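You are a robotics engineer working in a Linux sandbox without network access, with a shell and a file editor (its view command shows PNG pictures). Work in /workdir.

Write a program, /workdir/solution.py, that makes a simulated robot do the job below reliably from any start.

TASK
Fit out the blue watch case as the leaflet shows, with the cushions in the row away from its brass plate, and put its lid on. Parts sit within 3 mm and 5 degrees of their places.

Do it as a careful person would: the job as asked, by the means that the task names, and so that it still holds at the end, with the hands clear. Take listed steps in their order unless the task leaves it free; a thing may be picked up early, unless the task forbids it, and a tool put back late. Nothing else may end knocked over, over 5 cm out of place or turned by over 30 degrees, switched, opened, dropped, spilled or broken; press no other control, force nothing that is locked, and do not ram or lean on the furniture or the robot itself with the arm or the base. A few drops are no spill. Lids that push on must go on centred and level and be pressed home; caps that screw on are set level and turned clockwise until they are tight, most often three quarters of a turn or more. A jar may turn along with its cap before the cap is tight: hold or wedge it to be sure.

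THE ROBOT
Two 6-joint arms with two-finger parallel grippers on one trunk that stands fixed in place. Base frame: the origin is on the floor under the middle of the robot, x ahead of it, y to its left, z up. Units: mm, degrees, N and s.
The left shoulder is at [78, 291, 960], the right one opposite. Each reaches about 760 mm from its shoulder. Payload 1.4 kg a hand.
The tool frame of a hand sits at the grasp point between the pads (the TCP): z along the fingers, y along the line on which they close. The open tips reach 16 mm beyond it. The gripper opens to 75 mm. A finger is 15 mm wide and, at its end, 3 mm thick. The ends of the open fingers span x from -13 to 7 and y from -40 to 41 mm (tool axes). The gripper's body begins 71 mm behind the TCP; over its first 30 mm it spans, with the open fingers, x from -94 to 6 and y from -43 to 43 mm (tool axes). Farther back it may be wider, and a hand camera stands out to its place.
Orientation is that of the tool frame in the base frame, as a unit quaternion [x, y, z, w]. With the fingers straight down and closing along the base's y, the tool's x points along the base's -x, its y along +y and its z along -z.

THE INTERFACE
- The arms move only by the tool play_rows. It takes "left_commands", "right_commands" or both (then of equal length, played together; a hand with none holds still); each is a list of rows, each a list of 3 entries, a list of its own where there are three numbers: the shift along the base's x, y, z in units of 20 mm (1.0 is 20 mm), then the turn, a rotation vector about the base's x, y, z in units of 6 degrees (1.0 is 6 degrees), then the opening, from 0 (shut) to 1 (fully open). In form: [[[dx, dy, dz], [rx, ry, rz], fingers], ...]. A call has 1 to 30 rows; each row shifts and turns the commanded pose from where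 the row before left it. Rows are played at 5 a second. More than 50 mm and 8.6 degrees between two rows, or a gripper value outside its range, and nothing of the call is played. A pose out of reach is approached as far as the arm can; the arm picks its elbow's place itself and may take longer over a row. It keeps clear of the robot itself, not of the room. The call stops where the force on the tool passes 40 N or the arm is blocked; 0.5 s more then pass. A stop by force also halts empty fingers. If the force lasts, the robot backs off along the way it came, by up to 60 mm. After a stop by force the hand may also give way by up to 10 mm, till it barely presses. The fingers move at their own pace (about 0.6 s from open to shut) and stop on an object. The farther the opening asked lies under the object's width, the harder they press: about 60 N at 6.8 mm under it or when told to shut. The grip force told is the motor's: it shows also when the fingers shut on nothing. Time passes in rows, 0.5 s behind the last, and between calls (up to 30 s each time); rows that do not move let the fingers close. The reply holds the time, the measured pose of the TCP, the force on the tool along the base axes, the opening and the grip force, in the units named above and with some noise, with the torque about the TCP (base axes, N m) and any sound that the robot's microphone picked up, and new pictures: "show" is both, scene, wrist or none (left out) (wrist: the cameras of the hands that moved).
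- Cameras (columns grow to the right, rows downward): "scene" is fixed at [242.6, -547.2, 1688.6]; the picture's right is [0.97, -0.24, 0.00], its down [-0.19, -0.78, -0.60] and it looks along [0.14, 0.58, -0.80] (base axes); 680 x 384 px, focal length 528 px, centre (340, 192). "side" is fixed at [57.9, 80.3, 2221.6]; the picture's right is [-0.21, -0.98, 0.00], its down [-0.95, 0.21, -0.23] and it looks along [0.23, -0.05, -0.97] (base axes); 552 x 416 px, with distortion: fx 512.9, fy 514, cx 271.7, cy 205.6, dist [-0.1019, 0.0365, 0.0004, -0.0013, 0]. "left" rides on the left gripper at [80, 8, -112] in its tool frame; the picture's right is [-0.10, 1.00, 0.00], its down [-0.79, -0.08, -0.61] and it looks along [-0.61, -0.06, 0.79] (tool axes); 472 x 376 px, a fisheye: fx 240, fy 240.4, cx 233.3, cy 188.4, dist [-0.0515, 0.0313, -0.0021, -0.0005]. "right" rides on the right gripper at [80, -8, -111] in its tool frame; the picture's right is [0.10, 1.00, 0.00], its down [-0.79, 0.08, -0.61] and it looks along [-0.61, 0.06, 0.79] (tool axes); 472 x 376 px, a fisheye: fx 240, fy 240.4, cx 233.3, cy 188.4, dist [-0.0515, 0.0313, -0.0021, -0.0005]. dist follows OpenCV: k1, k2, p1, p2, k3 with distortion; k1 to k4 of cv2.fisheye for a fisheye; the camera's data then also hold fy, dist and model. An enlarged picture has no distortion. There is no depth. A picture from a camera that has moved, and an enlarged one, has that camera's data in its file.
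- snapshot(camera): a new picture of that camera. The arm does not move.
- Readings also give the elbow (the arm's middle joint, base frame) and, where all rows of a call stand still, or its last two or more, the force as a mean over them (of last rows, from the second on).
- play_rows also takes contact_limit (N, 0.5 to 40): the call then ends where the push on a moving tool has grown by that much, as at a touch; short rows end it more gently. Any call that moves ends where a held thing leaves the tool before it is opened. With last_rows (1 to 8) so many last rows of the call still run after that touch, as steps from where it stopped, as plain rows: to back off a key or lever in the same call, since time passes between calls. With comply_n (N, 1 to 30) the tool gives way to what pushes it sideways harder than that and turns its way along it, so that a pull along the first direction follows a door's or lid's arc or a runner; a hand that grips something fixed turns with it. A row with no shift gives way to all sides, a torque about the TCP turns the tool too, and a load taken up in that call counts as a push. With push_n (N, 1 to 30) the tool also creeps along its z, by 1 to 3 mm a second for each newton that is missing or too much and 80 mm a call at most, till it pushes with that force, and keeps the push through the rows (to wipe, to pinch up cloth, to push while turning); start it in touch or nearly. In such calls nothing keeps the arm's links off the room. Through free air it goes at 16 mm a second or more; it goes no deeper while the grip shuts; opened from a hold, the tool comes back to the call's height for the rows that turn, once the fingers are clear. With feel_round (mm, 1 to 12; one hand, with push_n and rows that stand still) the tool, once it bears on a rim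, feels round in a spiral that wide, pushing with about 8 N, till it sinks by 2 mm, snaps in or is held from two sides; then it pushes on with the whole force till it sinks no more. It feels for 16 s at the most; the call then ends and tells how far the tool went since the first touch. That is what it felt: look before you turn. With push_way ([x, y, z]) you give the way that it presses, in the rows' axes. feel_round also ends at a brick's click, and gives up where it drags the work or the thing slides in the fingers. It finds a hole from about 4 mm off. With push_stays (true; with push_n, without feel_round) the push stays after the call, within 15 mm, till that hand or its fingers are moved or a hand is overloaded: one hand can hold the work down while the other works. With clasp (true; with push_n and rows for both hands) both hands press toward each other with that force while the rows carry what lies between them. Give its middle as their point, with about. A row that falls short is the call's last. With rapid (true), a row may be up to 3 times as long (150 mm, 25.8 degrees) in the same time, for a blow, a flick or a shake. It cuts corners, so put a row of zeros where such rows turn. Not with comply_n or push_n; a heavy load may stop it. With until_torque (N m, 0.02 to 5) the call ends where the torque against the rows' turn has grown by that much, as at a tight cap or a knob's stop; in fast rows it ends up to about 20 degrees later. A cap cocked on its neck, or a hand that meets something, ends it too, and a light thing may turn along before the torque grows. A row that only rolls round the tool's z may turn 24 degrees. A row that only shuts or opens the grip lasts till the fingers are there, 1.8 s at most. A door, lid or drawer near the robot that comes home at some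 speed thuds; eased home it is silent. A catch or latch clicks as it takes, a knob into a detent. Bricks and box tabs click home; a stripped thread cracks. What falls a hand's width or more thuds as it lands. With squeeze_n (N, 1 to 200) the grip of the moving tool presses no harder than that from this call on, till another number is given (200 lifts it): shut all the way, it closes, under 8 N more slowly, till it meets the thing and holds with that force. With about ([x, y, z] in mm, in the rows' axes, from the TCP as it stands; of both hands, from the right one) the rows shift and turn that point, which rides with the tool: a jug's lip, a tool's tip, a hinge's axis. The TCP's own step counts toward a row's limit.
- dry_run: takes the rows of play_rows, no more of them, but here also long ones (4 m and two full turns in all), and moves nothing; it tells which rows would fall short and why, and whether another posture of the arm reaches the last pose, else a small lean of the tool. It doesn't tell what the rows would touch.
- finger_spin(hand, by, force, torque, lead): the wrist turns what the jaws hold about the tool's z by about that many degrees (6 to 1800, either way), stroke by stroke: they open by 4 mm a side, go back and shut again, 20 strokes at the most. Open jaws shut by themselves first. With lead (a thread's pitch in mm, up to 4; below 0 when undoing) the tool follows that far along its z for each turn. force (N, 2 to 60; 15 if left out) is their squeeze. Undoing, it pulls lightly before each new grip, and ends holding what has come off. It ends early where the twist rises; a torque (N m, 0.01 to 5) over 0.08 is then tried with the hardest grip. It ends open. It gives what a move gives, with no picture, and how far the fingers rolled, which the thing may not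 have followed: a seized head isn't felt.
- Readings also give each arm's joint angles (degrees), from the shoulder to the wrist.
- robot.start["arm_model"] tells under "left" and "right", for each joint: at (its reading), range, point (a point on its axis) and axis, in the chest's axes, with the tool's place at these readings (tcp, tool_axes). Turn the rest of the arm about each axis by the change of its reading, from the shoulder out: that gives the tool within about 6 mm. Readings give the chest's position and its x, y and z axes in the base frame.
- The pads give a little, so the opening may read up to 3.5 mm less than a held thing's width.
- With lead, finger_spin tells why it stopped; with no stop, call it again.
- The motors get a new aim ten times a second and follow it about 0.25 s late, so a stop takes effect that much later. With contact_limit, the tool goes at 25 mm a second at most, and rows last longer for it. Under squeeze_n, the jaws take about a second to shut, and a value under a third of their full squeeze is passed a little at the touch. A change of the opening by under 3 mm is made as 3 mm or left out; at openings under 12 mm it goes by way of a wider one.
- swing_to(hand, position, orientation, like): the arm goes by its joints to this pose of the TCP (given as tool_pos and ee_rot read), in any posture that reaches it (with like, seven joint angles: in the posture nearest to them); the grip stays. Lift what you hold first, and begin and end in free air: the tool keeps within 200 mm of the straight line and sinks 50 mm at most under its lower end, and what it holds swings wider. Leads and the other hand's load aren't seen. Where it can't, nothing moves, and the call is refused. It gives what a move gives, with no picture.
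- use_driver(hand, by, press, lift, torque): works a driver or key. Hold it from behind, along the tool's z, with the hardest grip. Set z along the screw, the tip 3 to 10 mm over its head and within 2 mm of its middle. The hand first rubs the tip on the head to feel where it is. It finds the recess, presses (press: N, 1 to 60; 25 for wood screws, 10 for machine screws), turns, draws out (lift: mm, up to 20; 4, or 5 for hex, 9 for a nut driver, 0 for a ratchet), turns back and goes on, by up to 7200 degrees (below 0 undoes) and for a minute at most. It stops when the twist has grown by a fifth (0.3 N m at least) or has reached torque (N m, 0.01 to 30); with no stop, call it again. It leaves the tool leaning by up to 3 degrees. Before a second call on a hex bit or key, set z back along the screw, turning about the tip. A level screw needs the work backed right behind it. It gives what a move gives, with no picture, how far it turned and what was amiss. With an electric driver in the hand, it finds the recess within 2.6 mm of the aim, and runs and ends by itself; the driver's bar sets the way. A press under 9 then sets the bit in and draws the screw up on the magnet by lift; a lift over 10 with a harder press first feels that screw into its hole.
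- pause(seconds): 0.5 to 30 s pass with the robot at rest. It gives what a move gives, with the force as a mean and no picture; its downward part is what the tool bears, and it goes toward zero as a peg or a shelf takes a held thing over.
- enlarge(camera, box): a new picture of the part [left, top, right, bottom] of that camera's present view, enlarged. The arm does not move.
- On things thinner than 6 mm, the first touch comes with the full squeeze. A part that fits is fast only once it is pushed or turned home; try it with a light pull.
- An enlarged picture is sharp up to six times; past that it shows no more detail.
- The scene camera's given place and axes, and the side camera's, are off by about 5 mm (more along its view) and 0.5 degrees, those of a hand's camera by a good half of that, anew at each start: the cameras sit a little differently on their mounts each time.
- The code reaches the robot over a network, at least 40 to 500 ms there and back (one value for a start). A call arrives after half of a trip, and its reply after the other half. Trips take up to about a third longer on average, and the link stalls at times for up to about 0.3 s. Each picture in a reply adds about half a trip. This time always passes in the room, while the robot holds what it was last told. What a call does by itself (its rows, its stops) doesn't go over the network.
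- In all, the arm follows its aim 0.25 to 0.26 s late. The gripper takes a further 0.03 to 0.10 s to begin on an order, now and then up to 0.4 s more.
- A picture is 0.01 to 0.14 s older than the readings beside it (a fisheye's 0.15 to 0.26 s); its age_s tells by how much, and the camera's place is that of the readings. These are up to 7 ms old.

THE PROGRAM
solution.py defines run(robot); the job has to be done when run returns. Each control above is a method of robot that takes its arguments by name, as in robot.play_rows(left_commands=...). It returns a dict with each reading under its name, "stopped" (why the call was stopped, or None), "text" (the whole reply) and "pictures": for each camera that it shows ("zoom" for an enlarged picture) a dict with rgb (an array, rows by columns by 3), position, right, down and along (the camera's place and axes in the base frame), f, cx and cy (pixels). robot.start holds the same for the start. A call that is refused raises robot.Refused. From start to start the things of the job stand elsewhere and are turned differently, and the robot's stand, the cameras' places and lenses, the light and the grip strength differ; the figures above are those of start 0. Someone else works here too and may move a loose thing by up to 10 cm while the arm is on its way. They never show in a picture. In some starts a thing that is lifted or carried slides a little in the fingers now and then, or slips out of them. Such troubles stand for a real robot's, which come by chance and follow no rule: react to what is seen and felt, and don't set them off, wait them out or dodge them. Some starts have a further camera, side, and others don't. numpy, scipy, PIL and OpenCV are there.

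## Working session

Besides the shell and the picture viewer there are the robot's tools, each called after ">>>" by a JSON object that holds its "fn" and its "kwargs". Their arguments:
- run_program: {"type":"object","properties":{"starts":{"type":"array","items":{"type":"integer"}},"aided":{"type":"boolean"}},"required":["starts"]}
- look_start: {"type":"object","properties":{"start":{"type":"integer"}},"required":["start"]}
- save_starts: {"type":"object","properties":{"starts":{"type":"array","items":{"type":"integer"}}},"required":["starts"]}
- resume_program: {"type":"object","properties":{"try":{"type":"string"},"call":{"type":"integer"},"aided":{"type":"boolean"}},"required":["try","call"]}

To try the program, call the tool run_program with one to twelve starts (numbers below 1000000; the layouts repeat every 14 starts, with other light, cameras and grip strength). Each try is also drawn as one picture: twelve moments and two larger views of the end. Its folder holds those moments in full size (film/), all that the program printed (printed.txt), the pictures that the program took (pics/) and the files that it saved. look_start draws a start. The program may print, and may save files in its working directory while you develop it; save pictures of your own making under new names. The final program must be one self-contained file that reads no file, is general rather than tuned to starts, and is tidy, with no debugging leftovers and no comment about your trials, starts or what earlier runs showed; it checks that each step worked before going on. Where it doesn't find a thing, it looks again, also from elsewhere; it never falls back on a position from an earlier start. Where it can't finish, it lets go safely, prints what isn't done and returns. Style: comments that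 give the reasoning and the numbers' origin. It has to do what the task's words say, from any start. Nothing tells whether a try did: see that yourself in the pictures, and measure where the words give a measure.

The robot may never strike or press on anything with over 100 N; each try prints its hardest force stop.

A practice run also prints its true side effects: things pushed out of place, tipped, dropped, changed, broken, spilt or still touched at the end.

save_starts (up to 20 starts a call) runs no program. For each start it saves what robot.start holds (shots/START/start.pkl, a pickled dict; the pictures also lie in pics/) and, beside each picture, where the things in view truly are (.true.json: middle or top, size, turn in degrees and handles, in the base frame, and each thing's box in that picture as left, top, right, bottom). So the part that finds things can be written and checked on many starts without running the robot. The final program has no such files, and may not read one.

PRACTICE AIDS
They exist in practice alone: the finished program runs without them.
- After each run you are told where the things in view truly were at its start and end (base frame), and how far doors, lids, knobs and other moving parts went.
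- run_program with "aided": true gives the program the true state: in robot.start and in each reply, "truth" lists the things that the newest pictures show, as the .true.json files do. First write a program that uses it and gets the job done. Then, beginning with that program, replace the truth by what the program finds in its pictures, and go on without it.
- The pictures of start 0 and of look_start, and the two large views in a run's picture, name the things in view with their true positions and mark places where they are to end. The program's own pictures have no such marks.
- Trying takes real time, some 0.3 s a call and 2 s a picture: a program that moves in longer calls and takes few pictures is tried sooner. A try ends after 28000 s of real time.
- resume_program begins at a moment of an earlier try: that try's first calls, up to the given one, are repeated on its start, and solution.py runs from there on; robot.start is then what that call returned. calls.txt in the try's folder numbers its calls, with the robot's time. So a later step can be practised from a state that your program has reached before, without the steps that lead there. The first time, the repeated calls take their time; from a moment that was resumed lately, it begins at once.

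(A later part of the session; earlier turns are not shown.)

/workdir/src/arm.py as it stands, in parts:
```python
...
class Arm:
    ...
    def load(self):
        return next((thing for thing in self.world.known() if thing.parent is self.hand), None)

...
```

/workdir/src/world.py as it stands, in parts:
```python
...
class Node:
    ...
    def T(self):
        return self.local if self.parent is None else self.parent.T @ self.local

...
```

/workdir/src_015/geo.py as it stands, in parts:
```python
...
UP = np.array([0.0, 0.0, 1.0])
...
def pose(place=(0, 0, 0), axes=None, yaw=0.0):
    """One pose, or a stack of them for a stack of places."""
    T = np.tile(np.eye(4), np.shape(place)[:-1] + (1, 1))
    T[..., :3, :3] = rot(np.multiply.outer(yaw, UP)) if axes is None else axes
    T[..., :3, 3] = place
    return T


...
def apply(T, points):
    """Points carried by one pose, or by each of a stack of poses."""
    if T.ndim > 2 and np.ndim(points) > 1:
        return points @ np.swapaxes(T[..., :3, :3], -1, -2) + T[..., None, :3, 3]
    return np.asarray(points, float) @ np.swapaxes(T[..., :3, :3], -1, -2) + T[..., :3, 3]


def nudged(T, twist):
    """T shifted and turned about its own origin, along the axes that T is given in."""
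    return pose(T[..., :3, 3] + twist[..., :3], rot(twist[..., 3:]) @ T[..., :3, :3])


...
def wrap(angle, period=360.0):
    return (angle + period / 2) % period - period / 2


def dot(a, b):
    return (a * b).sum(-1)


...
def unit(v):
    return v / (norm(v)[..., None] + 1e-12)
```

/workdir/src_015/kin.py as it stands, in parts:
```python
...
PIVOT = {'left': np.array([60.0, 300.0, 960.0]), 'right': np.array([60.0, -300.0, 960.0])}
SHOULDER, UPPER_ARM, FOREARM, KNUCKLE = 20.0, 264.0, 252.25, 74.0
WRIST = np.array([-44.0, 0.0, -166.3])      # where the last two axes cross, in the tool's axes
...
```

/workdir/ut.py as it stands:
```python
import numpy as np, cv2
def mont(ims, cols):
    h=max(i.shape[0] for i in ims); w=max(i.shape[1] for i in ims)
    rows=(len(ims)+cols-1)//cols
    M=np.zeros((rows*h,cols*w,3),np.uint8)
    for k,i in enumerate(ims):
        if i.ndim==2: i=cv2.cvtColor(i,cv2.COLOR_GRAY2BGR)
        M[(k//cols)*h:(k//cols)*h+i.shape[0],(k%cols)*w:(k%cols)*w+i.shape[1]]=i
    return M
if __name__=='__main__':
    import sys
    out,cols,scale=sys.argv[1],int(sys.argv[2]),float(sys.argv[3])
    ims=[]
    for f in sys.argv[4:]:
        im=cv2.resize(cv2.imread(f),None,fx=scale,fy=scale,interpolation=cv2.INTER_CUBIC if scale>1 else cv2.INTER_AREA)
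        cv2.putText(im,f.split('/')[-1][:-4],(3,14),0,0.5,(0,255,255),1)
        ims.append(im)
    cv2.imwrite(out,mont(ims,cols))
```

```bash
cd /workdir && grep -v "step (" runs/018_start11/dbg.txt | cut -c1-200 | head -70
```

```text
  11   25.6 confirm coffer 0 1.0 0.4 72.49 (0.52, 73.01)
  11   25.6 lost coffer [297.2 -99.4 740. ]
  34   60.9 checkpoint 
  34   60.9 === MOVE case right lean 28 seat None cost -42.88 from [666.3  -4.6 739.9] to [614.1   3.5 739.9] wall 99
  41   76.4 grip error [ 0.9  1.6 -0.9  0.2  0.   0.1]
  45   80.4 gap 8.3 8.5 in hand [-0.1 -0.1 -2.8  0.1  0.1 -0.2]
  46   83.8 put down at [ 2.6 -0.3  1.5  0.5 -0.1 -0.1]
  50   88.0 checkpoint 
  50   88.0 === MOVE long divider right lean 35 seat 0 cost 2.17 from [587.5 125.1 748. ] to [0. 0. 6.] wall 137
  55   97.7 grip error [ 0.3  0.6 -0.8 -0.1  0.4 -0.2]
  58  100.1 gap 3.0 4 in hand [-0.7  1.1 -1.  -0.7  0.1 -0.3]
  74  127.7   dip True 22.0 0.0 -1
  85  144.8   level True 26.65 0.05 0.0 3
  92  156.9   down 0.0 [ 1.6  0.1 -0.1 -0.1  0.1 -0.1]
  96  161.6   seated [ 0.   0.1  0.2  0.2  0.3 -0.1] (0.97, 65.02)
  96  161.6 checkpoint 
  96  161.6 === MOVE short divider left lean 42 seat 1 cost 5.39 from [563.1 145.3 748.2] to [-60.   0.   6.] wall 258
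 102  177.4 grip error [-0.  -1.1  0.3 -0.1 -0.3 -0.1]
 105  179.8 gap 3.0 4 in hand [-0.8 -0.4 -0.4 -0.1  0.2  0.1]
 121  210.5   dip True 27.13 0.0 -1
 125  215.4 confirm cushion 8 1.0 0.65 24.12 (0.6, 23.98)
 128  221.8   level False 40.74 -3.38 0.0 3
 132  227.1 confirm case 19 1.0 0.18 427.79 (0.9, 426.88)
 141  247.5   dip True 25.15 -3.38 -1
 145  252.6 confirm cushion 9 1.0 0.48 23.3 (0.47, 23.0)
 149  260.9   level False 39.17 -4.14 0 3
 153  265.8 confirm case 20 1.0 0.33 380.87 (0.89, 407.65)
 162  284.2   dip True 25.87 -4.14 -1
 166  289.1 confirm cushion 10 1.0 0.39 24.17 (0.23, 23.65)
 166  289.1 lost cushion [ 580.4 -171.3  740.3]
 170  297.8   level False 39.47 -4.87 1.3 3
 174  302.6 confirm case 21 1.0 0.31 395.39 (0.91, 431.0)
 183  322.2   dip True 25.82 -4.87 -1
 190  333.8   level False 41.63 -6.84 -1.3 3
 194  338.7 confirm case 22 1.0 0.29 409.07 (0.9, 428.13)
 203  358.5   dip True 25.9 -6.84 -1
 207  363.3 confirm holder 18 0.65 0.04 222.97 (0.08, 232.64)
 211  372.1   level False 40.36 -6.51 2.5 3
 215  377.2 confirm case 23 1.0 0.34 375.66 (0.89, 419.27)
 215  377.2 confirm holder 18 0.58 0.05 218.72 (0.09, 225.4)
 224  396.0   dip True 26.51 -6.51 -1
 228  400.9 confirm holder 18 0.85 0.09 210.46 (0.11, 209.9)
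 228  400.9 lost holder [548.2 157.7 739.5]
 230  407.0   level False 43.54 -7.31 -2.5 3
 243  431.4   dip True 27.68 -7.31 -1
 249  442.8   level False 43.49 -5.71 0 3
 253  447.8 confirm case 26 1.0 0.63 398.66 (0.72, 411.4)
 262  467.3   dip False 29.03 -5.71 -1
 263  469.1 Traceback (most recent call last):
  File "solution.py", line 1619, in run
    job.run()
    ~~~~~~~^^
  File "solution.py", line 1539, in run
    self.seat(arm, move)
    ~~~~~~~~~^^^^^^^^^^^
  File "solution.py", line 1491, in seat
    Fitting(self.case, arm, move.goal, self.look).enter(move.goal[2, 3] + (drop or -4))
    ~~~~~~~~~~~~~~~~~~~~~~~~~~~~~~~~~~~~~~~~~~~~~~~~~~~^^^^^^^^^^^^^^^^^^^^^^^^^^^^^^^^
  File "solution.py", line 1318, in enter
    raise Trouble(f'the {self.thing.kind} would not go in')
<run_path>.Trouble: the short divider would not go in

 263  469.1 END wall 774
```

```bash
cd /workdir && awk '$1>=105 && $1<=150' runs/018_start11/dbg.txt | cut -c1-200; ls runs/018_start11 | tr '\n' ' '; python3 ut.py v/m1.png 2 0.85 runs/018_start11/o0112.jpg runs/018_start11/o0125.jpg runs/018_start11/o0132.jpg runs/018_start11/o0207.jpg
```

```text
 105  179.8 gap 3.0 4 in hand [-0.8 -0.4 -0.4 -0.1  0.2  0.1]
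 113  194.1     step (47.0, -1.0, 1.0) h 49.4 66.0 R 0.2 [-0.07, 0.02, -0.02] low [-1.6 -0.4] high [-1.4 -0.5]
 114  196.0     step (44.0, -1.0, 1.0) h 50.4 67.6 R 0.6 [0.48, 0.01, 0.01] low [-1.1  1.4] high [-0.9  1.2]
 115  198.2     step (41.0, -1.0, 1.0) h 45.4 62.1 R 0.7 [0.4, -0.03, -0.02] low [-0.7  1.2] high [-0.3  1.1]
 116  200.3     step (38.0, -1.0, 1.0) h 40.7 57.5 R 0.6 [0.53, 0.01, 0.01] low [-0.7  1.3] high [-0.3  1.3]
 117  202.4     step (35.0, -1.0, 1.0) h 35.2 51.2 R 0.9 [0.46, -0.03, -0.04] low [-0.2 -0.2] high [-0.3 -0.2]
 118  204.2     step (32.0, -1.0, 1.0) h 34.9 51.5 R 1.1 [0.82, 0.02, 0.03] low [-0.8  1.1] high [-1.  1.]
 119  206.3     step (29.0, -1.0, 1.0) h 31.1 48.8 R 1.0 [0.74, 0.01, -0.03] low [-1.1  2.4] high [-1.2  2.2]
 120  208.4     step (26.0, -1.0, 1.0) h 28.7 46.1 R 1.0 [0.6, 0.02, -0.04] low [-1.9  2.4] high [-1.7  2.2]
 121  210.5     step (23.0, -1.0, 1.0) h 27.1 44.7 R 1.0 [0.61, 0.02, -0.05] low [-1.4  2.8] high [-1.6  2.6]
 121  210.5   dip True 27.13 0.0 -1
 122  212.3     step (23.0, 1.0, 1.0) h 25.3 43.2 R 0.6 [0.49, 0.0, -0.01] low [-1.4  4.3] high [-1.4  4. ]
 123  214.2     step (23.0, 3.0, 1.0) h 24.6 43.3 R 1.7 [0.95, -0.01, -0.09] low [-2.3  5.8] high [-2.3  5.4]
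 125  215.4 confirm cushion 8 1.0 0.65 24.12 (0.6, 23.98)
 127  219.9     step (22.0, 3.0, 0.89) h 26.0 42.6 R 2.2 [1.38, -0.02, -0.1] low [0.6 3.8] high [0.7 3.5]
 128  221.8     step (21.0, 3.0, 0.78) h 26.8 40.7 R 2.7 [2.16, 0.0, -0.07] low [0.5 2. ] high [1.1 1.9]
 128  221.8   level False 40.74 -3.38 0.0 3
 132  227.1 confirm case 19 1.0 0.18 427.79 (0.9, 426.88)
 133  231.2     step (47.0, -1.0, 1.0) h 47.5 62.7 R 0.2 [-0.09, -0.01, 0.04] low [-0.7 -0.5] high [-0.7 -0.4]
 134  233.0     step (44.0, -1.0, 1.0) h 47.3 63.2 R -0.2 [-0.44, 0.0, 0.03] low [-1.1  0.2] high [-1.3  0.2]
 135  235.1     step (41.0, -1.0, 1.0) h 46.9 63.7 R 0.9 [0.75, -0.01, 0.02] low [-0.8  1.8] high [-0.9  1.7]
 136  237.3     step (38.0, -1.0, 1.0) h 43.6 61.3 R 0.5 [0.25, 0.02, 0.02] low [-0.9  2.7] high [-1.1  2.4]
 137  239.6     step (35.0, -1.0, 1.0) h 37.5 54.5 R 0.7 [0.4, 0.01, 0.04] low [0.1 1. ] high [-0.   0.9]
 138  241.4     step (32.0, -1.0, 1.0) h 34.7 51.5 R 0.5 [0.19, 0.02, 0.03] low [-0.  1.] high [-0.1  0.9]
 139  243.5     step (29.0, -1.0, 1.0) h 30.9 47.6 R 0.5 [0.23, -0.01, 0.03] low [-0.7  2.2] high [-0.6  2.1]
 140  245.4     step (26.0, -1.0, 1.0) h 28.6 46.1 R 1.0 [0.58, 0.03, 0.04] low [-0.6  2.3] high [-0.5  2.1]
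 141  247.5     step (23.0, -1.0, 1.0) h 25.2 42.7 R 1.0 [0.61, -0.05, 0.0] low [-0.5  2.8] high [-0.4  2.6]
 141  247.5   dip True 25.15 -3.38 -1
 142  249.4     step (23.0, 1.0, 1.0) h 24.9 42.6 R 1.6 [1.55, 0.01, 0.0] low [-1.2  4.7] high [-1.3  4.5]
 143  251.5     step (23.0, 3.0, 1.0) h 24.4 43.3 R 1.4 [0.73, -0.07, -0.04] low [-0.8  6. ] high [-0.8  5.5]
 145  252.6 confirm cushion 9 1.0 0.48 23.3 (0.47, 23.0)
 147  256.9     step (22.0, 3.0, 0.89) h 26.1 42.0 R 1.5 [0.92, -0.06, -0.04] low [-0.5  3.4] high [-0.4  3.2]
 148  258.8     step (21.0, 3.0, 0.78) h 26.6 40.9 R 2.2 [1.35, -0.07, -0.08] low [0.1 2.1] high [0.4 1.9]
 149  260.9     step (20.0, 3.0, 0.68) h 27.3 39.2 R 3.8 [2.97, -0.07, -0.07] low [0.1 1.8] high [0.5 1.7]
 149  260.9   level False 39.17 -4.14 0 3
calls.pkl calls.txt ck0034.pkl ck0050.pkl ck0096.pkl dbg.txt film film.png o0004.jpg o0007.jpg o0011.jpg o0014.jpg o0017.jpg o0020.jpg o0024.jpg o0027.jpg o0031.jpg o0034.jpg o0039.jpg o0045.jpg o0050.jpg o0053.jpg o0058.jpg o0062.jpg o0065.jpg o0078.jpg o0096.jpg o0100.jpg o0105.jpg o0109.jpg o0112.jpg o0125.jpg o0132.jpg o0145.jpg o0153.jpg o0166.jpg o0174.jpg o0187.jpg o0194.jpg o0207.jpg o0215.jpg o0228.jpg o0234.jpg o0247.jpg o0253.jpg pics printed.txt solution.py 
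```

View /workdir/v/m1.png

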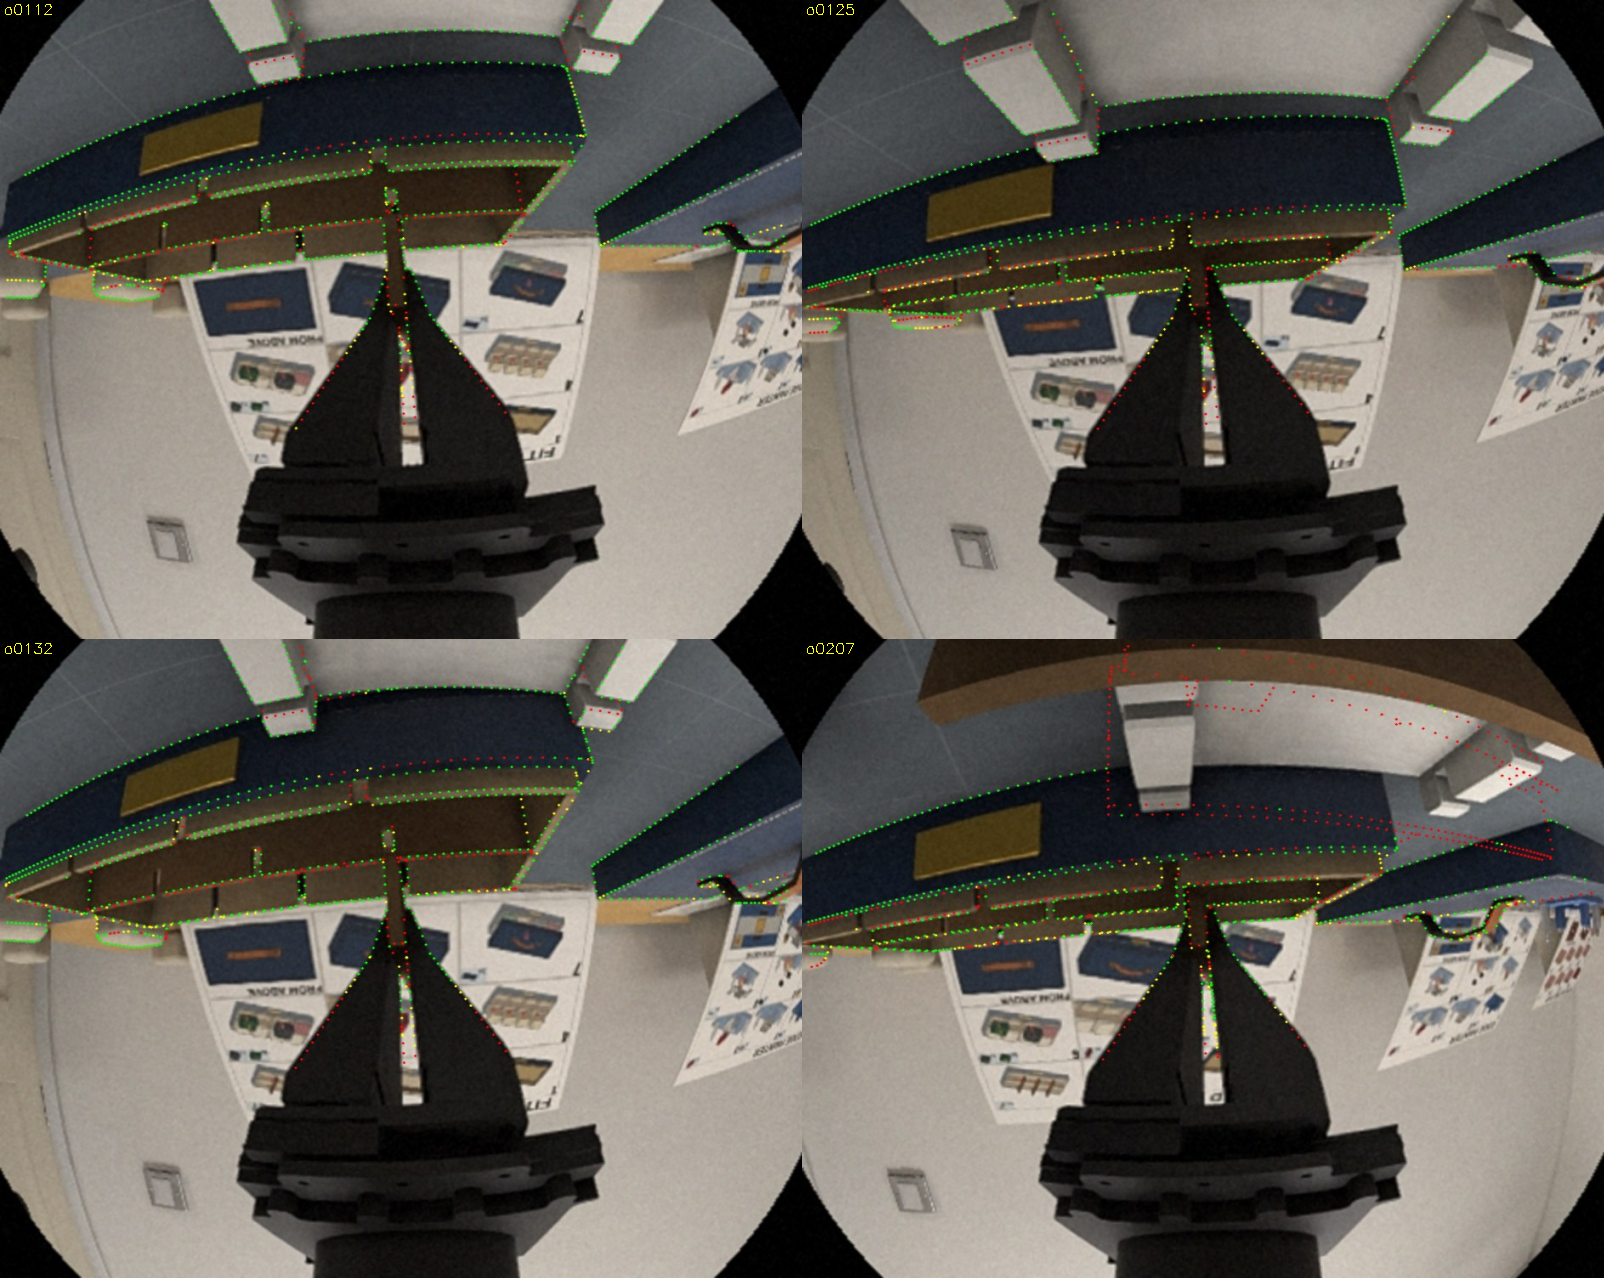

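```bash
cd /workdir && cat src/kin.py src/geo.py; ls *.py; python3 - <<'E'
import pickle
c=pickle.load(open('runs/018_start3/calls.pkl','rb'))
for n,name,kw,r in c[59:62]:
    print(n,name,kw); print({k:v for k,v in r.items() if k!='text'}); print(r['text'][:900])
E
```

```text
from geo import *
# ------------------------------------------------------------------------------------------------
# The arm's geometry, as robot.start["arm_model"] gives it for both arms
# ------------------------------------------------------------------------------------------------

PIVOT = {'left': np.array([60.0, 300.0, 960.0]), 'right': np.array([60.0, -300.0, 960.0])}
SHOULDER, UPPER_ARM, FOREARM, KNUCKLE = 20.0, 264.0, 252.25, 74.0
WRIST = np.array([-44.0, 0.0, -166.3])      # where the last two axes cross, in the tool's axes


def hand_axes(heading, lean):
    """Fingers down and leaning forward, toward heading, about the line on which they close."""
    return rot([0, 0, heading]) @ rot([0, -lean, 0]) @ np.diag([-1.0, 1.0, -1.0])


def posture(side, T):
    """For tool poses: a point on each joint's axis, the axes, and the reach that is left (mm)."""
    wrist, z = apply(T, WRIST), T[..., :3, 2]
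    out = unit((wrist - PIVOT[side]) * [1, 1, 0])
    across = np.cross(UP, out)
    link = unit(z - across * dot(z, across)[..., None])
    knuckle, shoulder = wrist - KNUCKLE * link, PIVOT[side] + SHOULDER * out
    span = knuckle - shoulder
    bend = np.arccos(np.clip((dot(span, span) - UPPER_ARM ** 2 - FOREARM ** 2) / (2 * UPPER_ARM * FOREARM), -1, 1))
    lift = (np.arctan2(dot(span, out), span[..., 2])
            - np.arctan2(FOREARM * np.sin(bend), UPPER_ARM + FOREARM * np.cos(bend)))
    elbow = shoulder + UPPER_ARM * (np.sin(lift)[..., None] * out + np.cos(lift)[..., None] * UP)
    swivel = np.cross(across, link)
    elbow_angle = np.degrees(bend) + 13.8       # the forearm is cranked by this much
    pitch = wrap(np.degrees(np.arctan2(dot(link, out), link[..., 2]) - lift) - elbow_angle)
    roll = np.degrees(np.arctan2(dot(np.cross(swivel, T[..., :3, 0]), z), dot(swivel, T[..., :3, 0])))
    # A degree to a joint's end counts like 3 mm to the stretched arm.
    spare = np.min([UPPER_ARM + FOREARM - norm(span), 3 * (88 - abs(pitch)), 3 * (118 - abs(roll)),
                    3 * (165 - elbow_angle)], 0)
    return (PIVOT[side], shoulder, elbow, knuckle, wrist, wrist), (UP, across, across, across, swivel, z), spare
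import itertools

import cv2
import numpy as np
from scipy.linalg import block_diag
from scipy.ndimage import gaussian_filter1d, maximum_filter
from scipy.spatial import ConvexHull
from scipy.spatial.transform import Rotation

# ------------------------------------------------------------------------------------------------
# Poses: 4 x 4 matrices, in mm and degrees. A twist is a shift followed by a rotation vector.
# ------------------------------------------------------------------------------------------------

UP = np.array([0.0, 0.0, 1.0])


def rot(vector):
    matrices = Rotation.from_rotvec(np.reshape(vector, (-1, 3)), degrees=True).as_matrix()
    return matrices.reshape(np.shape(vector) + (3,))


def rotvec(matrix):
    return Rotation.from_matrix(matrix[:3, :3]).as_rotvec(degrees=True)


def pose(place=(0, 0, 0), axes=None, yaw=0.0):
    """One pose, or a stack of them for a stack of places."""
    T = np.tile(np.eye(4), np.shape(place)[:-1] + (1, 1))
    T[..., :3, :3] = rot(np.multiply.outer(yaw, UP)) if axes is None else axes
    T[..., :3, 3] = place
    return T


def inv(T):
    return np.linalg.inv(T)


def apply(T, points):
    """Points carried by one pose, or by each of a stack of poses."""
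    if T.ndim > 2 and np.ndim(points) > 1:
        return points @ np.swapaxes(T[..., :3, :3], -1, -2) + T[..., None, :3, 3]
    return np.asarray(points, float) @ np.swapaxes(T[..., :3, :3], -1, -2) + T[..., :3, 3]


def nudged(T, twist):
    """T shifted and turned about its own origin, along the axes that T is given in."""
    return pose(T[..., :3, 3] + twist[..., :3], rot(twist[..., 3:]) @ T[..., :3, :3])


def twist_to(A, B):
    """The twist for which nudged(A, twist) is B."""
    return np.r_[B[:3, 3] - A[:3, 3], rotvec(B[:3, :3] @ A[:3, :3].T)]


def raised(T, height):
    return pose([0, 0, height]) @ T


def yaw_of(T):
    return np.degrees(np.arctan2(T[1, 0], T[0, 0]))


def wrap(angle, period=360.0):
    return (angle + period / 2) % period - period / 2


def dot(a, b):
    return (a * b).sum(-1)


def norm(v):
    return np.linalg.norm(v, axis=-1)


def unit(v):
    return v / (norm(v)[..., None] + 1e-12)
ba.py
base0.py
build.py
devwrap.py
dv.py
exp1.py
exp2.py
exp3.py
kin_old.py
rep.py
rep2.py
shapes_param.py
solution.py
t0.py
t1.py
t10.py
t11.py
t12.py
t13.py
t14.py
t15.py
t16.py
t17.py
t18.py
t19.py
t2.py
t20.py
t21.py
t22.py
t3.py
t4.py
t5.py
t6.py
t7.py
t8.py
t9.py
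ut.py
vis_old.py
60 play_rows {'left_commands': [[[-0.003884425473461306, -0.00010190885318301923, -0.05661504069665568], [-0.0009662094378711681, 0.001981909483977675, 0.0018903393067823693], 0.0], [[-0.003884425473461306, -0.00010190885318301923, -0.05661504069665568], [-0.0009662094378711681, 0.001981909483977675, 0.0018903393067823693], 0.0], [[-0.003884425473461306, -0.00010190885318301923, -0.05661504069665568], [-0.0009662094378711681, 0.001981909483977675, 0.0018903393067823693], 0.0], [[-0.003884425473461306, -0.00010190885318301923, -0.05661504069665568], [-0.0009662094378711681, 0.001981909483977675, 0.0018903393067823693], 0.0], [[0.0, 0.0, 0.0], [0.0, 0.0, 0.0], 0.0], [[0.0, 0.0, 0.0], [0.0, 0.0, 0.0], 0.0], [[0.0, 0.0, 0.0], [0.0, 0.0, 0.0], 0.0]]}
{'stopped': None, 't': 94.4, 'left_tool_pos': [532.9, 199.0, 816.8], 'left_ee_rot': [0.761, 0.637, -0.076, 0.1], 'left_ft_force': [-0.6, -0.2, 0.0], 'left_mean force': [0.19, -0.1, -0.18], 'left_torque': [0.04, 0.03, 0.02], 'left_finger_gap': 3.2, 'left_gripper_force': 50.4, 'left_joint angles': [12.4, 50.9, 0.0, 67.5, 57.7, 76.0, -87.3], 'left_elbow': [280.0, 252.0, 1125.9], 'right_tool_pos': [277.0, -460.4, 976.2], 'right_ee_rot': [0.244, 0.97, -0.014, 0.021], 'right_ft_force': [-0.4, 0.4, -0.3], 'right_mean force': [0.13, 0.15, -0.22], 'right_torque': [-0.02, 0.03, 0.01], 'right_finger_gap': 75.0, 'right_gripper_force': 0.1, 'right_joint angles': [-35.0, 6.4, 0.0, 98.2, 72.6, 90.6, -6.8], 'right_elbow': [100.9, -328.0, 1222.1], "left joints allow a turn about the tool's z of": [30.0, -210.0], 'chest position': [-0.1, -0.0, 960.0], 'chest axes': [[1.0, 0.0, 0.0], [0.0, 1.0, 0.0], [0.0, 0.0, 1.0]]}
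t: 94.4
left_tool_pos: [532.9, 199.0, 816.8]
left_ee_rot: [0.761, 0.637, -0.076, 0.1]
left_ft_force: [-0.6, -0.2, 0.0]
left_mean force: [0.19, -0.1, -0.18]
left_torque: [0.04, 0.03, 0.02]
left_finger_gap: 3.2
left_gripper_force: 50.4
left_joint angles: [12.4, 50.9, 0.0, 67.5, 57.7, 76.0, -87.3]
left_elbow: [280.0, 252.0, 1125.9]
right_tool_pos: [277.0, -460.4, 976.2]
right_ee_rot: [0.244, 0.97, -0.014, 0.021]
right_ft_force: [-0.4, 0.4, -0.3]
right_mean force: [0.13, 0.15, -0.22]
right_torque: [-0.02, 0.03, 0.01]
right_finger_gap: 75.0
right_gripper_force: 0.1
right_joint angles: [-35.0, 6.4, 0.0, 98.2, 72.6, 90.6, -6.8]
right_elbow: [100.9, -328.0, 1222.1]
left joints allow a turn about the tool's z of: [30.0, -210.0]
chest position: [-0.1, -0.0, 960.0]
chest axes: [[1.0, 0.0, 0.0], [0.0, 1.0, 0.0], [0.0, 0.0, 1.0]]
61 play_rows {'left_commands': [[[-0.006159135606372957, -0.0011324437962395941, -0.06102507747022893], [-0.0012702486875113617, 0.0025560306202750773, 0.0023873605143867526], 0.0], [[-0.006159135606372957, -0.0011324437962395941, -0.06102507747022893], [-0.0012702486875113617, 0.0025560306202750773, 0.0023873605143867526], 0.0], [[-0.006159135606372957, -0.0011324437962395941, -0.06102507747022893], [-0.0012702486875113617, 0.0025560306202750773, 0.0023873605143867526], 0.0], [[0.0, 0.0, 0.0], [0.0, 0.0, 0.0], 0.0], [[0.0, 0.0, 0.0], [0.0, 0.0, 0.0], 0.0], [[0.0, 0.0, 0.0], [0.0, 0.0, 0.0], 0.0]]}
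{'stopped': None, 't': 96.1, 'left_tool_pos': [533.1, 198.8, 814.3], 'left_ee_rot': [0.761, 0.637, -0.076, 0.1], 'left_ft_force': [0.3, 0.5, 1.2], 'left_mean force': [-0.05, 0.2, 0.03], 'left_torque': [-0.02, -0.01, 0.04], 'left_finger_gap': 3.2, 'left_gripper_force': 51.0, 'left_joint angles': [12.4, 51.2, 0.0, 67.7, 57.3, 76.0, -87.3], 'left_elbow': [280.0, 252.0, 1124.8], 'right_tool_pos': [277.0, -460.4, 976.2], 'right_ee_rot': [0.244, 0.97, -0.014, 0.021], 'right_ft_force': [0.1, 0.4, 0.6], 'right_mean force': [-0.07, 0.0, -0.06], 'right_torque': [0.01, 0.01, 0.01], 'right_finger_gap': 75.0, 'right_gripper_force': 0.0, 'right_joint angles': [-35.0, 6.4, 0.0, 98.2, 72.6, 90.6, -6.8], 'right_elbow': [100.9, -328.0, 1222.1], "left joints allow a turn about the tool's z of": [30.0, -210.0], 'chest position': [-0.1, -0.0, 960.0], 'chest axes': [[1.0, 0.0, 0.0], [0.0, 1.0, 0.0], [0.0, 0.0, 1.0]]}
t: 96.1
left_tool_pos: [533.1, 198.8, 814.3]
left_ee_rot: [0.761, 0.637, -0.076, 0.1]
left_ft_force: [0.3, 0.5, 1.2]
left_mean force: [-0.05, 0.2, 0.03]
left_torque: [-0.02, -0.01, 0.04]
left_finger_gap: 3.2
left_gripper_force: 51.0
left_joint angles: [12.4, 51.2, 0.0, 67.7, 57.3, 76.0, -87.3]
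left_elbow: [280.0, 252.0, 1124.8]
right_tool_pos: [277.0, -460.4, 976.2]
right_ee_rot: [0.244, 0.97, -0.014, 0.021]
right_ft_force: [0.1, 0.4, 0.6]
right_mean force: [-0.07, 0.0, -0.06]
right_torque: [0.01, 0.01, 0.01]
right_finger_gap: 75.0
right_gripper_force: 0.0
right_joint angles: [-35.0, 6.4, 0.0, 98.2, 72.6, 90.6, -6.8]
right_elbow: [100.9, -328.0, 1222.1]
left joints allow a turn about the tool's z of: [30.0, -210.0]
chest position: [-0.1, -0.0, 960.0]
chest axes: [[1.0, 0.0, 0.0], [0.0, 1.0, 0.0], [0.0, 0.0, 1.0]]
62 play_rows {'left_commands': [[[-0.007896290253976684, 0.0006533016147846145, -0.065475581703231], [-0.001280722263990191, 0.0024934082969227437, 0.002373018485020513], 0.0], [[-0.007896290253976684, 0.0006533016147846145, -0.065475581703231], [-0.001280722263990191, 0.0024934082969227437, 0.002373018485020513], 0.0], [[-0.007896290253976684, 0.0006533016147846145, -0.065475581703231], [-0.001280722263990191, 0.0024934082969227437, 0.002373018485020513], 0.0], [[0.0, 0.0, 0.0], [0.0, 0.0, 0.0], 0.0], [[0.0, 0.0, 0.0], [0.0, 0.0, 0.0], 0.0], [[0.0, 0.0, 0.0], [0.0, 0.0, 0.0], 0.0]]}
{'stopped': None, 't': 97.9, 'left_tool_pos': [531.2, 198.9, 806.0], 'left_ee_rot': [0.76, 0.637, -0.079, 0.103], 'left_ft_force': [0.2, -0.2, 0.1], 'left_mean force': [1.25, -0.49, -0.68], 'left_torque': [0.0, -0.02, -0.01], 'left_finger_gap': 3.2, 'left_gripper_force': 50.8, 'left_joint angles': [12.3, 51.4, 0.0, 69.3, 55.4, 75.7, -87.3], 'left_elbow': [281.0, 251.9, 1125.0], 'right_tool_pos': [277.0, -460.4, 976.2], 'right_ee_rot': [0.244, 0.97, -0.014, 0.021], 'right_ft_force': [0.6, -0.8, 0.5], 'right_mean force': [0.17, -0.04, -0.09], 'right_torque': [-0.04, 0.02, 0.0], 'right_finger_gap': 75.0, 'right_gripper_force': 0.1, 'right_joint angles': [-35.0, 6.4, 0.0, 98.2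, 72.6, 90.6, -6.8], 'right_elbow': [100.9, -328.0, 1222.1], "left joints allow a turn about the tool's z of": [30.0, -210.0], 'chest position': [-0.1, -0.0, 960.0], 'chest axes': [[1.0, 0.0, 0.0], [0.0, 1.0, 0.0], [0.0, 0.0, 1.0]]}
t: 97.9
left_tool_pos: [531.2, 198.9, 806.0]
left_ee_rot: [0.76, 0.637, -0.079, 0.103]
left_ft_force: [0.2, -0.2, 0.1]
left_mean force: [1.25, -0.49, -0.68]
left_torque: [0.0, -0.02, -0.01]
left_finger_gap: 3.2
left_gripper_force: 50.8
left_joint angles: [12.3, 51.4, 0.0, 69.3, 55.4, 75.7, -87.3]
left_elbow: [281.0, 251.9, 1125.0]
right_tool_pos: [277.0, -460.4, 976.2]
right_ee_rot: [0.244, 0.97, -0.014, 0.021]
right_ft_force: [0.6, -0.8, 0.5]
right_mean force: [0.17, -0.04, -0.09]
right_torque: [-0.04, 0.02, 0.0]
right_finger_gap: 75.0
right_gripper_force: 0.1
right_joint angles: [-35.0, 6.4, 0.0, 98.2, 72.6, 90.6, -6.8]
right_elbow: [100.9, -328.0, 1222.1]
left joints allow a turn about the tool's z of: [30.0, -210.0]
chest position: [-0.1, -0.0, 960.0]
chest axes: [[1.0, 0.0, 0.0], [0.0, 1.0, 0.0], [0.0, 0.0, 1.0]]
```

```bash
cd /workdir && cat > jq.py <<'E'
import sys,pickle,glob; sys.path.insert(0,'/workdir/src')
from kin import *
np.set_printoptions(precision=2,suppress=True,linewidth=220,floatmode='fixed',sign=' ')
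def reading(r,s): return pose(r[s+'_tool_pos'],Rotation.from_quat(r[s+'_ee_rot']).as_matrix())
def ik(side,T):
    wrist, z = apply(T, WRIST), T[:3, 2]
    out = unit((wrist - PIVOT[side]) * [1, 1, 0]); across = np.cross(UP, out)
    link = unit(z - across * dot(z, across))
    knuckle, shoulder = wrist - KNUCKLE * link, PIVOT[side] + SHOULDER * out
    span = knuckle - shoulder
    bend = np.arccos(np.clip((dot(span, span) - UPPER_ARM ** 2 - FOREARM ** 2) / (2 * UPPER_ARM * FOREARM), -1, 1))
    lift = (np.arctan2(dot(span, out), span[2]) - np.arctan2(FOREARM * np.sin(bend), UPPER_ARM + FOREARM * np.cos(bend)))
    swivel = np.cross(across, link); e = np.degrees(bend) + 13.8
    pitch = wrap(np.degrees(np.arctan2(dot(link, out), link[2]) - lift) - e)
    roll = np.degrees(np.arctan2(dot(np.cross(swivel, T[:3, 0]), z), dot(swivel, T[:3, 0])))
    j5=np.degrees(np.arctan2(dot(np.cross(link,z),swivel),dot(link,z)))
    return np.array([np.degrees(np.arctan2(out[1],out[0])),np.degrees(lift),e,pitch,j5,roll])
def load(d):
    c=pickle.load(open(d+'/calls.pkl','rb')); cmd={}; out=[]
    st=int(d.split('start')[-1])
    for n,name,kw,r in c:
        if name=='snapshot': continue
        for s in ('left','right'):
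            rows=kw.get(s+'_commands')
            if rows is None:
                if s not in cmd: cmd[s]=reading(r,s)
                elif name=='pause': out.append(dict(n=n,side=s,rows=None,cmd=ik(s,cmd[s]),read=ik(s,reading(r,s)),T=reading(r,s),C=cmd[s],f=r.get(s+'_mean force',r[s+'_ft_force']),t=r['t']))
                continue
            if s not in cmd: cmd[s]=None
            if cmd[s] is None or r['stopped'] or 'push_n' in kw: cmd[s]=reading(r,s); continue
            path=[]
            for a,b,_ in rows:
                cmd[s]=nudged(cmd[s],np.r_[np.array(a)*20,np.array(b)*6]); path.append(ik(s,cmd[s]))
            out.append(dict(n=n,side=s,rows=np.array(path),cmd=path[-1],read=ik(s,reading(r,s)),T=reading(r,s),C=cmd[s],f=r.get(s+'_mean force',r[s+'_ft_force']),t=r['t']))
    return out
if __name__=='__main__':
    D=[x for x in load(sys.argv[1]) if x['side']==sys.argv[2]]
    for a,b in zip(D,D[1:]):
        if int(sys.argv[3])<=b['n']<=int(sys.argv[4]):
            print(b['n'],0 if b['rows'] is None else len(b['rows']),'dc',(b['cmd']-a['cmd'])[:5],'dr',(b['read']-a['read'])[:5],'e',(b['read']-b['cmd'])[:5],'fz %.1f'%b['f'][2])
E
python3 jq.py runs/018_start3 left 54 84; python3 jq.py runs/018_start3 left 101 125
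```

```text
55 6 dc [ 1.66 -0.33  1.38 -1.35  4.13] dr [ 1.60  0.10  1.39 -1.37  4.04] e [ 0.13  1.14 -1.43  0.73  0.03] fz 0.0
56 0 dc [ 0.00  0.00  0.00  0.00  0.00] dr [ 0.02 -0.03  0.08 -0.04  0.00] e [ 0.15  1.11 -1.35  0.69  0.03] fz -0.3
58 5 dc [-0.02  0.13  0.09 -0.33 -0.03] dr [-0.00  0.15 -0.34  0.19 -0.01] e [ 0.17  1.13 -1.78  1.20  0.05] fz -0.5
59 6 dc [ 0.00  0.11  0.57 -0.82  0.01] dr [-0.00 -0.09  0.34 -0.56 -0.04] e [ 0.16  0.93 -2.01  1.46 -0.00] fz -0.1
60 7 dc [ 0.00  0.28  0.55 -0.80  0.03] dr [ 0.01  0.33  0.48 -0.80  0.00] e [ 0.18  0.97 -2.09  1.46 -0.03] fz -0.2
61 6 dc [-0.01  0.22  0.46 -0.65  0.03] dr [-0.02  0.23  0.16 -0.40 -0.00] e [ 0.17  0.99 -2.39  1.72 -0.06] fz 0.0
62 6 dc [ 0.00  0.22  0.53 -0.72  0.03] dr [ 0.14  0.07  1.83 -1.94  0.50] e [ 0.30  0.84 -1.09  0.49  0.41] fz -0.7
63 5 dc [-0.08  0.28 -0.28  0.04 -0.24] dr [-0.13  0.18 -0.40  0.21 -0.17] e [ 0.25  0.73 -1.21  0.66  0.48] fz -0.3
64 5 dc [-0.01  0.32  0.08 -0.35 -0.15] dr [ 0.03  0.07 -0.04 -0.03  0.00] e [ 0.29  0.49 -1.34  0.98  0.64] fz 0.1
65 6 dc [-0.02  0.42  0.24 -0.61 -0.15] dr [ 0.07  0.28  0.32 -0.58 -0.01] e [ 0.38  0.35 -1.26  1.00  0.78] fz 0.0
66 6 dc [-0.06  0.40  0.21 -0.56 -0.15] dr [-0.05  0.28  0.80 -1.23 -0.17] e [ 0.39  0.22 -0.66  0.34  0.76] fz -0.1
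67 5 dc [ 0.21  0.15 -0.30  0.33 -0.05] dr [ 0.09  0.47 -0.73  0.63 -0.12] e [ 0.27  0.54 -1.10  0.64  0.69] fz -0.2
68 5 dc [ 0.29 -0.07  0.13 -0.05  0.02] dr [ 0.18  0.04 -0.07  0.08  0.01] e [ 0.16  0.64 -1.30  0.76  0.68] fz -0.1
69 0 dc [ 0.00  0.00  0.00  0.00  0.00] dr [ 0.00  0.01  0.01 -0.02  0.00] e [ 0.16  0.65 -1.29  0.74  0.68] fz -0.0
71 5 dc [ 0.10  0.10 -0.20  0.26 -0.11] dr [ 0.01 -0.09  0.26 -0.14  0.02] e [ 0.06  0.46 -0.83  0.35  0.81] fz 0.2
72 5 dc [-0.10  0.11 -0.06 -0.05 -0.51] dr [-0.01  0.35 -0.63  0.54 -0.06] e [ 0.15  0.71 -1.40  0.93  1.26] fz -0.0
73 5 dc [-0.20  0.04  0.38 -0.58 -0.74] dr [-0.17  0.04  0.80 -1.02 -0.35] e [ 0.17  0.70 -0.98  0.49  1.65] fz -0.1
74 5 dc [-0.21  0.11  0.02 -0.21 -0.80] dr [ 0.03  0.05 -0.14  0.11 -0.17] e [ 0.41  0.64 -1.15  0.81  2.28] fz -0.1
75 5 dc [-0.33  0.19  0.16 -0.43 -0.96] dr [-0.46  0.07  0.35 -0.66 -1.36] e [ 0.28  0.52 -0.96  0.59  1.88] fz 0.2
76 5 dc [-0.18  0.24  0.04 -0.25 -0.47] dr [-0.07  0.02  0.10 -0.19 -0.27] e [ 0.39  0.30 -0.89  0.65  2.09] fz 0.1
77 5 dc [-0.25  0.34  0.04 -0.31 -0.58] dr [-0.37  0.54 -0.29 -0.10 -1.06] e [ 0.27  0.50 -1.22  0.87  1.61] fz -0.5
78 5 dc [-0.08  0.19  0.32 -0.55 -0.00] dr [-0.05  0.11  0.11 -0.22 -0.00] e [ 0.30  0.42 -1.43  1.19  1.61] fz 0.5
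79 6 dc [-0.12  0.27  0.34 -0.64 -0.12] dr [-0.04  0.30  0.33 -0.63 -0.00] e [ 0.39  0.45 -1.44  1.20  1.72] fz 0.1
80 5 dc [-0.17  0.24  0.24 -0.52 -0.24] dr [-0.24  0.29  0.17 -0.43 -0.49] e [ 0.32  0.50 -1.51  1.29  1.46] fz -0.1
81 5 dc [-0.11  0.22  0.22 -0.51 -0.08] dr [-0.03  0.24  0.07 -0.32 -0.00] e [ 0.39  0.52 -1.66  1.48  1.54] fz 0.1
82 5 dc [-0.16  0.23  0.25 -0.55 -0.20] dr [-0.05  0.19  0.23 -0.50 -0.10] e [ 0.50  0.48 -1.68  1.53  1.65] fz 0.9
83 5 dc [-0.20  0.27  0.19 -0.49 -0.26] dr [-0.17 -0.03  0.37 -0.55 -0.46] e [ 0.52  0.18 -1.50  1.47  1.45] fz 2.5
84 6 dc [-0.17  0.44  0.05 -0.40 -0.13] dr [-0.15  0.13 -0.18  0.22 -0.15] e [ 0.54 -0.13 -1.72  2.09  1.44] fz 2.6
102 8 dc [  0.19  -7.49  13.82 -14.20  -0.19] dr [  0.26  -6.17  12.84 -13.13  -0.12] e [ 0.13  0.90 -0.54  0.06  0.49] fz 0.8
103 0 dc [ 0.00  0.00  0.00  0.00  0.00] dr [ 0.00  0.01  0.01 -0.02  0.00] e [ 0.13  0.91 -0.53  0.04  0.49] fz -0.0
105 5 dc [ 0.02  0.00  0.67 -1.09  0.16] dr [ 0.03 -0.22  0.79 -1.04 -0.14] e [ 0.13  0.69 -0.41  0.09  0.19] fz -0.3
106 6 dc [-0.02  0.29  0.40 -0.80  0.12] dr [-0.00  0.09  0.05 -0.51  0.10] e [ 0.15  0.50 -0.76  0.38  0.16] fz 0.3
107 7 dc [-0.01  0.40  0.51 -0.82  0.07] dr [-0.07  0.09  0.72 -1.03 -0.02] e [ 0.09  0.19 -0.55  0.17  0.07] fz -0.2
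108 7 dc [ 0.03  0.51  0.25 -0.55  0.09] dr [-0.01  0.20  0.63 -0.87 -0.00] e [ 0.05 -0.12 -0.17 -0.14 -0.02] fz 0.3
109 6 dc [ 0.04  0.56  0.03 -0.37  0.10] dr [ 0.16  0.62  0.17 -0.67  0.38] e [ 0.17 -0.05 -0.02 -0.45  0.26] fz -0.0
110 6 dc [-0.05  0.38  0.06 -0.29 -0.10] dr [-0.09  0.33  0.02 -0.35 -0.15] e [ 0.13 -0.11 -0.06 -0.50  0.21] fz -0.1
111 6 dc [ 0.00  0.37  0.17 -0.39 -0.02] dr [-0.03  0.37  0.11 -0.48 -0.02] e [ 0.10 -0.11 -0.11 -0.59  0.21] fz 0.2
112 6 dc [ 0.02  0.34  0.22 -0.42 -0.00] dr [ 0.09  0.29  0.16 -0.57  0.15] e [ 0.17 -0.16 -0.17 -0.74  0.37] fz 0.2
113 6 dc [-0.03  0.36  0.24 -0.39 -0.08] dr [-0.03  0.24  0.11 -0.38  0.02] e [ 0.16 -0.27 -0.30 -0.73  0.47] fz 1.4
114 6 dc [ 0.01 -0.31  0.80 -0.27 -0.08] dr [-0.09 -0.05  0.91 -1.33 -0.17] e [ 0.06 -0.01 -0.20 -1.79  0.38] fz 0.2
115 6 dc [ 0.07 -0.48  0.70  0.26  0.02] dr [ 0.15  0.05  0.06  0.02  0.16] e [ 0.14  0.53 -0.84 -2.03  0.51] fz -0.1
116 0 dc [ 0.00  0.00  0.00  0.00  0.00] dr [ 0.00  0.00  0.00  0.00  0.00] e [ 0.14  0.53 -0.84 -2.03  0.51] fz 0.2
118 7 dc [ 0.04 -0.43  0.57  0.53 -0.11] dr [-0.05 -0.58  1.02  0.05 -0.09] e [ 0.06  0.37 -0.38 -2.52  0.54] fz -0.1
119 5 dc [ 0.02  0.80 -1.35  1.65 -0.11] dr [ 0.06  0.15 -0.72  1.74  0.07] e [ 0.10 -0.29  0.24 -2.42  0.72] fz 0.0
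120 6 dc [-0.02  1.21 -1.67  1.36 -0.16] dr [-0.10  0.97 -1.90  2.02 -0.38] e [ 0.01 -0.53  0.02 -1.76  0.50] fz 1.3
121 6 dc [ 0.03  1.18 -1.36  0.93  0.02] dr [ 0.06  0.67 -1.46  1.62  0.03] e [ 0.04 -1.04 -0.08 -1.08  0.51] fz 2.4
122 6 dc [-0.00 -3.09 -1.65  3.92 -0.00] dr [ 0.04 -1.34 -1.10  3.72 -0.02] e [ 0.08  0.72  0.47 -1.28  0.49] fz -0.2
123 6 dc [ 0.04 -2.42  1.84 -3.34  0.63] dr [ 0.08 -2.25  1.04 -2.44  0.36] e [ 0.12  0.88 -0.32 -0.38  0.22] fz 0.3
124 0 dc [ 0.00  0.00  0.00  0.00  0.00] dr [-0.01  0.08 -0.18  0.21 -0.00] e [ 0.11  0.97 -0.50 -0.17  0.22] fz -0.2
```

```bash
cd /workdir && ls runs/018_start3/pics | head -80 | tr '\n' ' '; python3 - <<'E'
import cv2,numpy as np,glob
fs=sorted(glob.glob('runs/018_start3/pics/*left.png'))
print(fs)
E
```

```text
000_left.json 000_left.png 000_right.json 000_right.png 000_scene.json 000_scene.png 000_side.json 000_side.png 003_left.json 003_left.png 007_left.json 007_left.png 012_right.json 012_right.png 016_right.json 016_right.png 019_right.json 019_right.png 023_right.json 023_right.png 028_left.json 028_left.png 033_left.json 033_left.png 038_left.json 038_left.png 044_left.json 044_left.png 052_left.json 052_left.png 056_left.json 056_left.png 062_left.json 062_left.png 067_left.json 067_left.png 070_left.json 070_left.png 087_left.json 087_left.png 110_left.json 110_left.png 113_left.json 113_left.png 119_left.json 119_left.png 124_left.json 124_left.png 127_left.json 127_left.png 142_left.json 142_left.png 152_left.json 152_left.png 167_left.json 167_left.png 176_left.json 176_left.png 191_left.json 191_left.png 201_left.json 201_left.png 211_left.json 211_left.png 225_left.json 225_left.png 238_left.json 238_left.png ['runs/018_start3/pics/000_left.png', 'runs/018_start3/pics/003_left.png', 'runs/018_start3/pics/007_left.png',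 'runs/018_start3/pics/028_left.png', 'runs/018_start3/pics/033_left.png', 'runs/018_start3/pics/038_left.png', 'runs/018_start3/pics/044_left.png', 'runs/018_start3/pics/052_left.png', 'runs/018_start3/pics/056_left.png', 'runs/018_start3/pics/062_left.png', 'runs/018_start3/pics/067_left.png', 'runs/018_start3/pics/070_left.png', 'runs/018_start3/pics/087_left.png', 'runs/018_start3/pics/110_left.png', 'runs/018_start3/pics/113_left.png', 'runs/018_start3/pics/119_left.png', 'runs/018_start3/pics/124_left.png', 'runs/018_start3/pics/127_left.png', 'runs/018_start3/pics/142_left.png', 'runs/018_start3/pics/152_left.png', 'runs/018_start3/pics/167_left.png', 'runs/018_start3/pics/176_left.png', 'runs/018_start3/pics/191_left.png', 'runs/018_start3/pics/201_left.png', 'runs/018_start3/pics/211_left.png', 'runs/018_start3/pics/225_left.png', 'runs/018_start3/pics/238_left.png']
```

```bash
cd /workdir && python3 - <<'E'
import cv2,numpy as np
ims=[]
for d,n,box in (('018_start3','127',(170,0,270,75)),('018_start3','142',(170,0,270,75)),('018_start3','167',(170,0,270,75))):
    im=cv2.imread(f'runs/{d}/pics/{n}_left.png')[box[1]:box[3],box[0]:box[2]]
    im=np.clip(im.astype(float)*1.8,0,255).astype(np.uint8)
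    ims.append(cv2.resize(im,None,fx=5,fy=5,interpolation=cv2.INTER_CUBIC))
cv2.imwrite('v/m1.png',np.hstack(ims))
E
```

```text
(no output)
```

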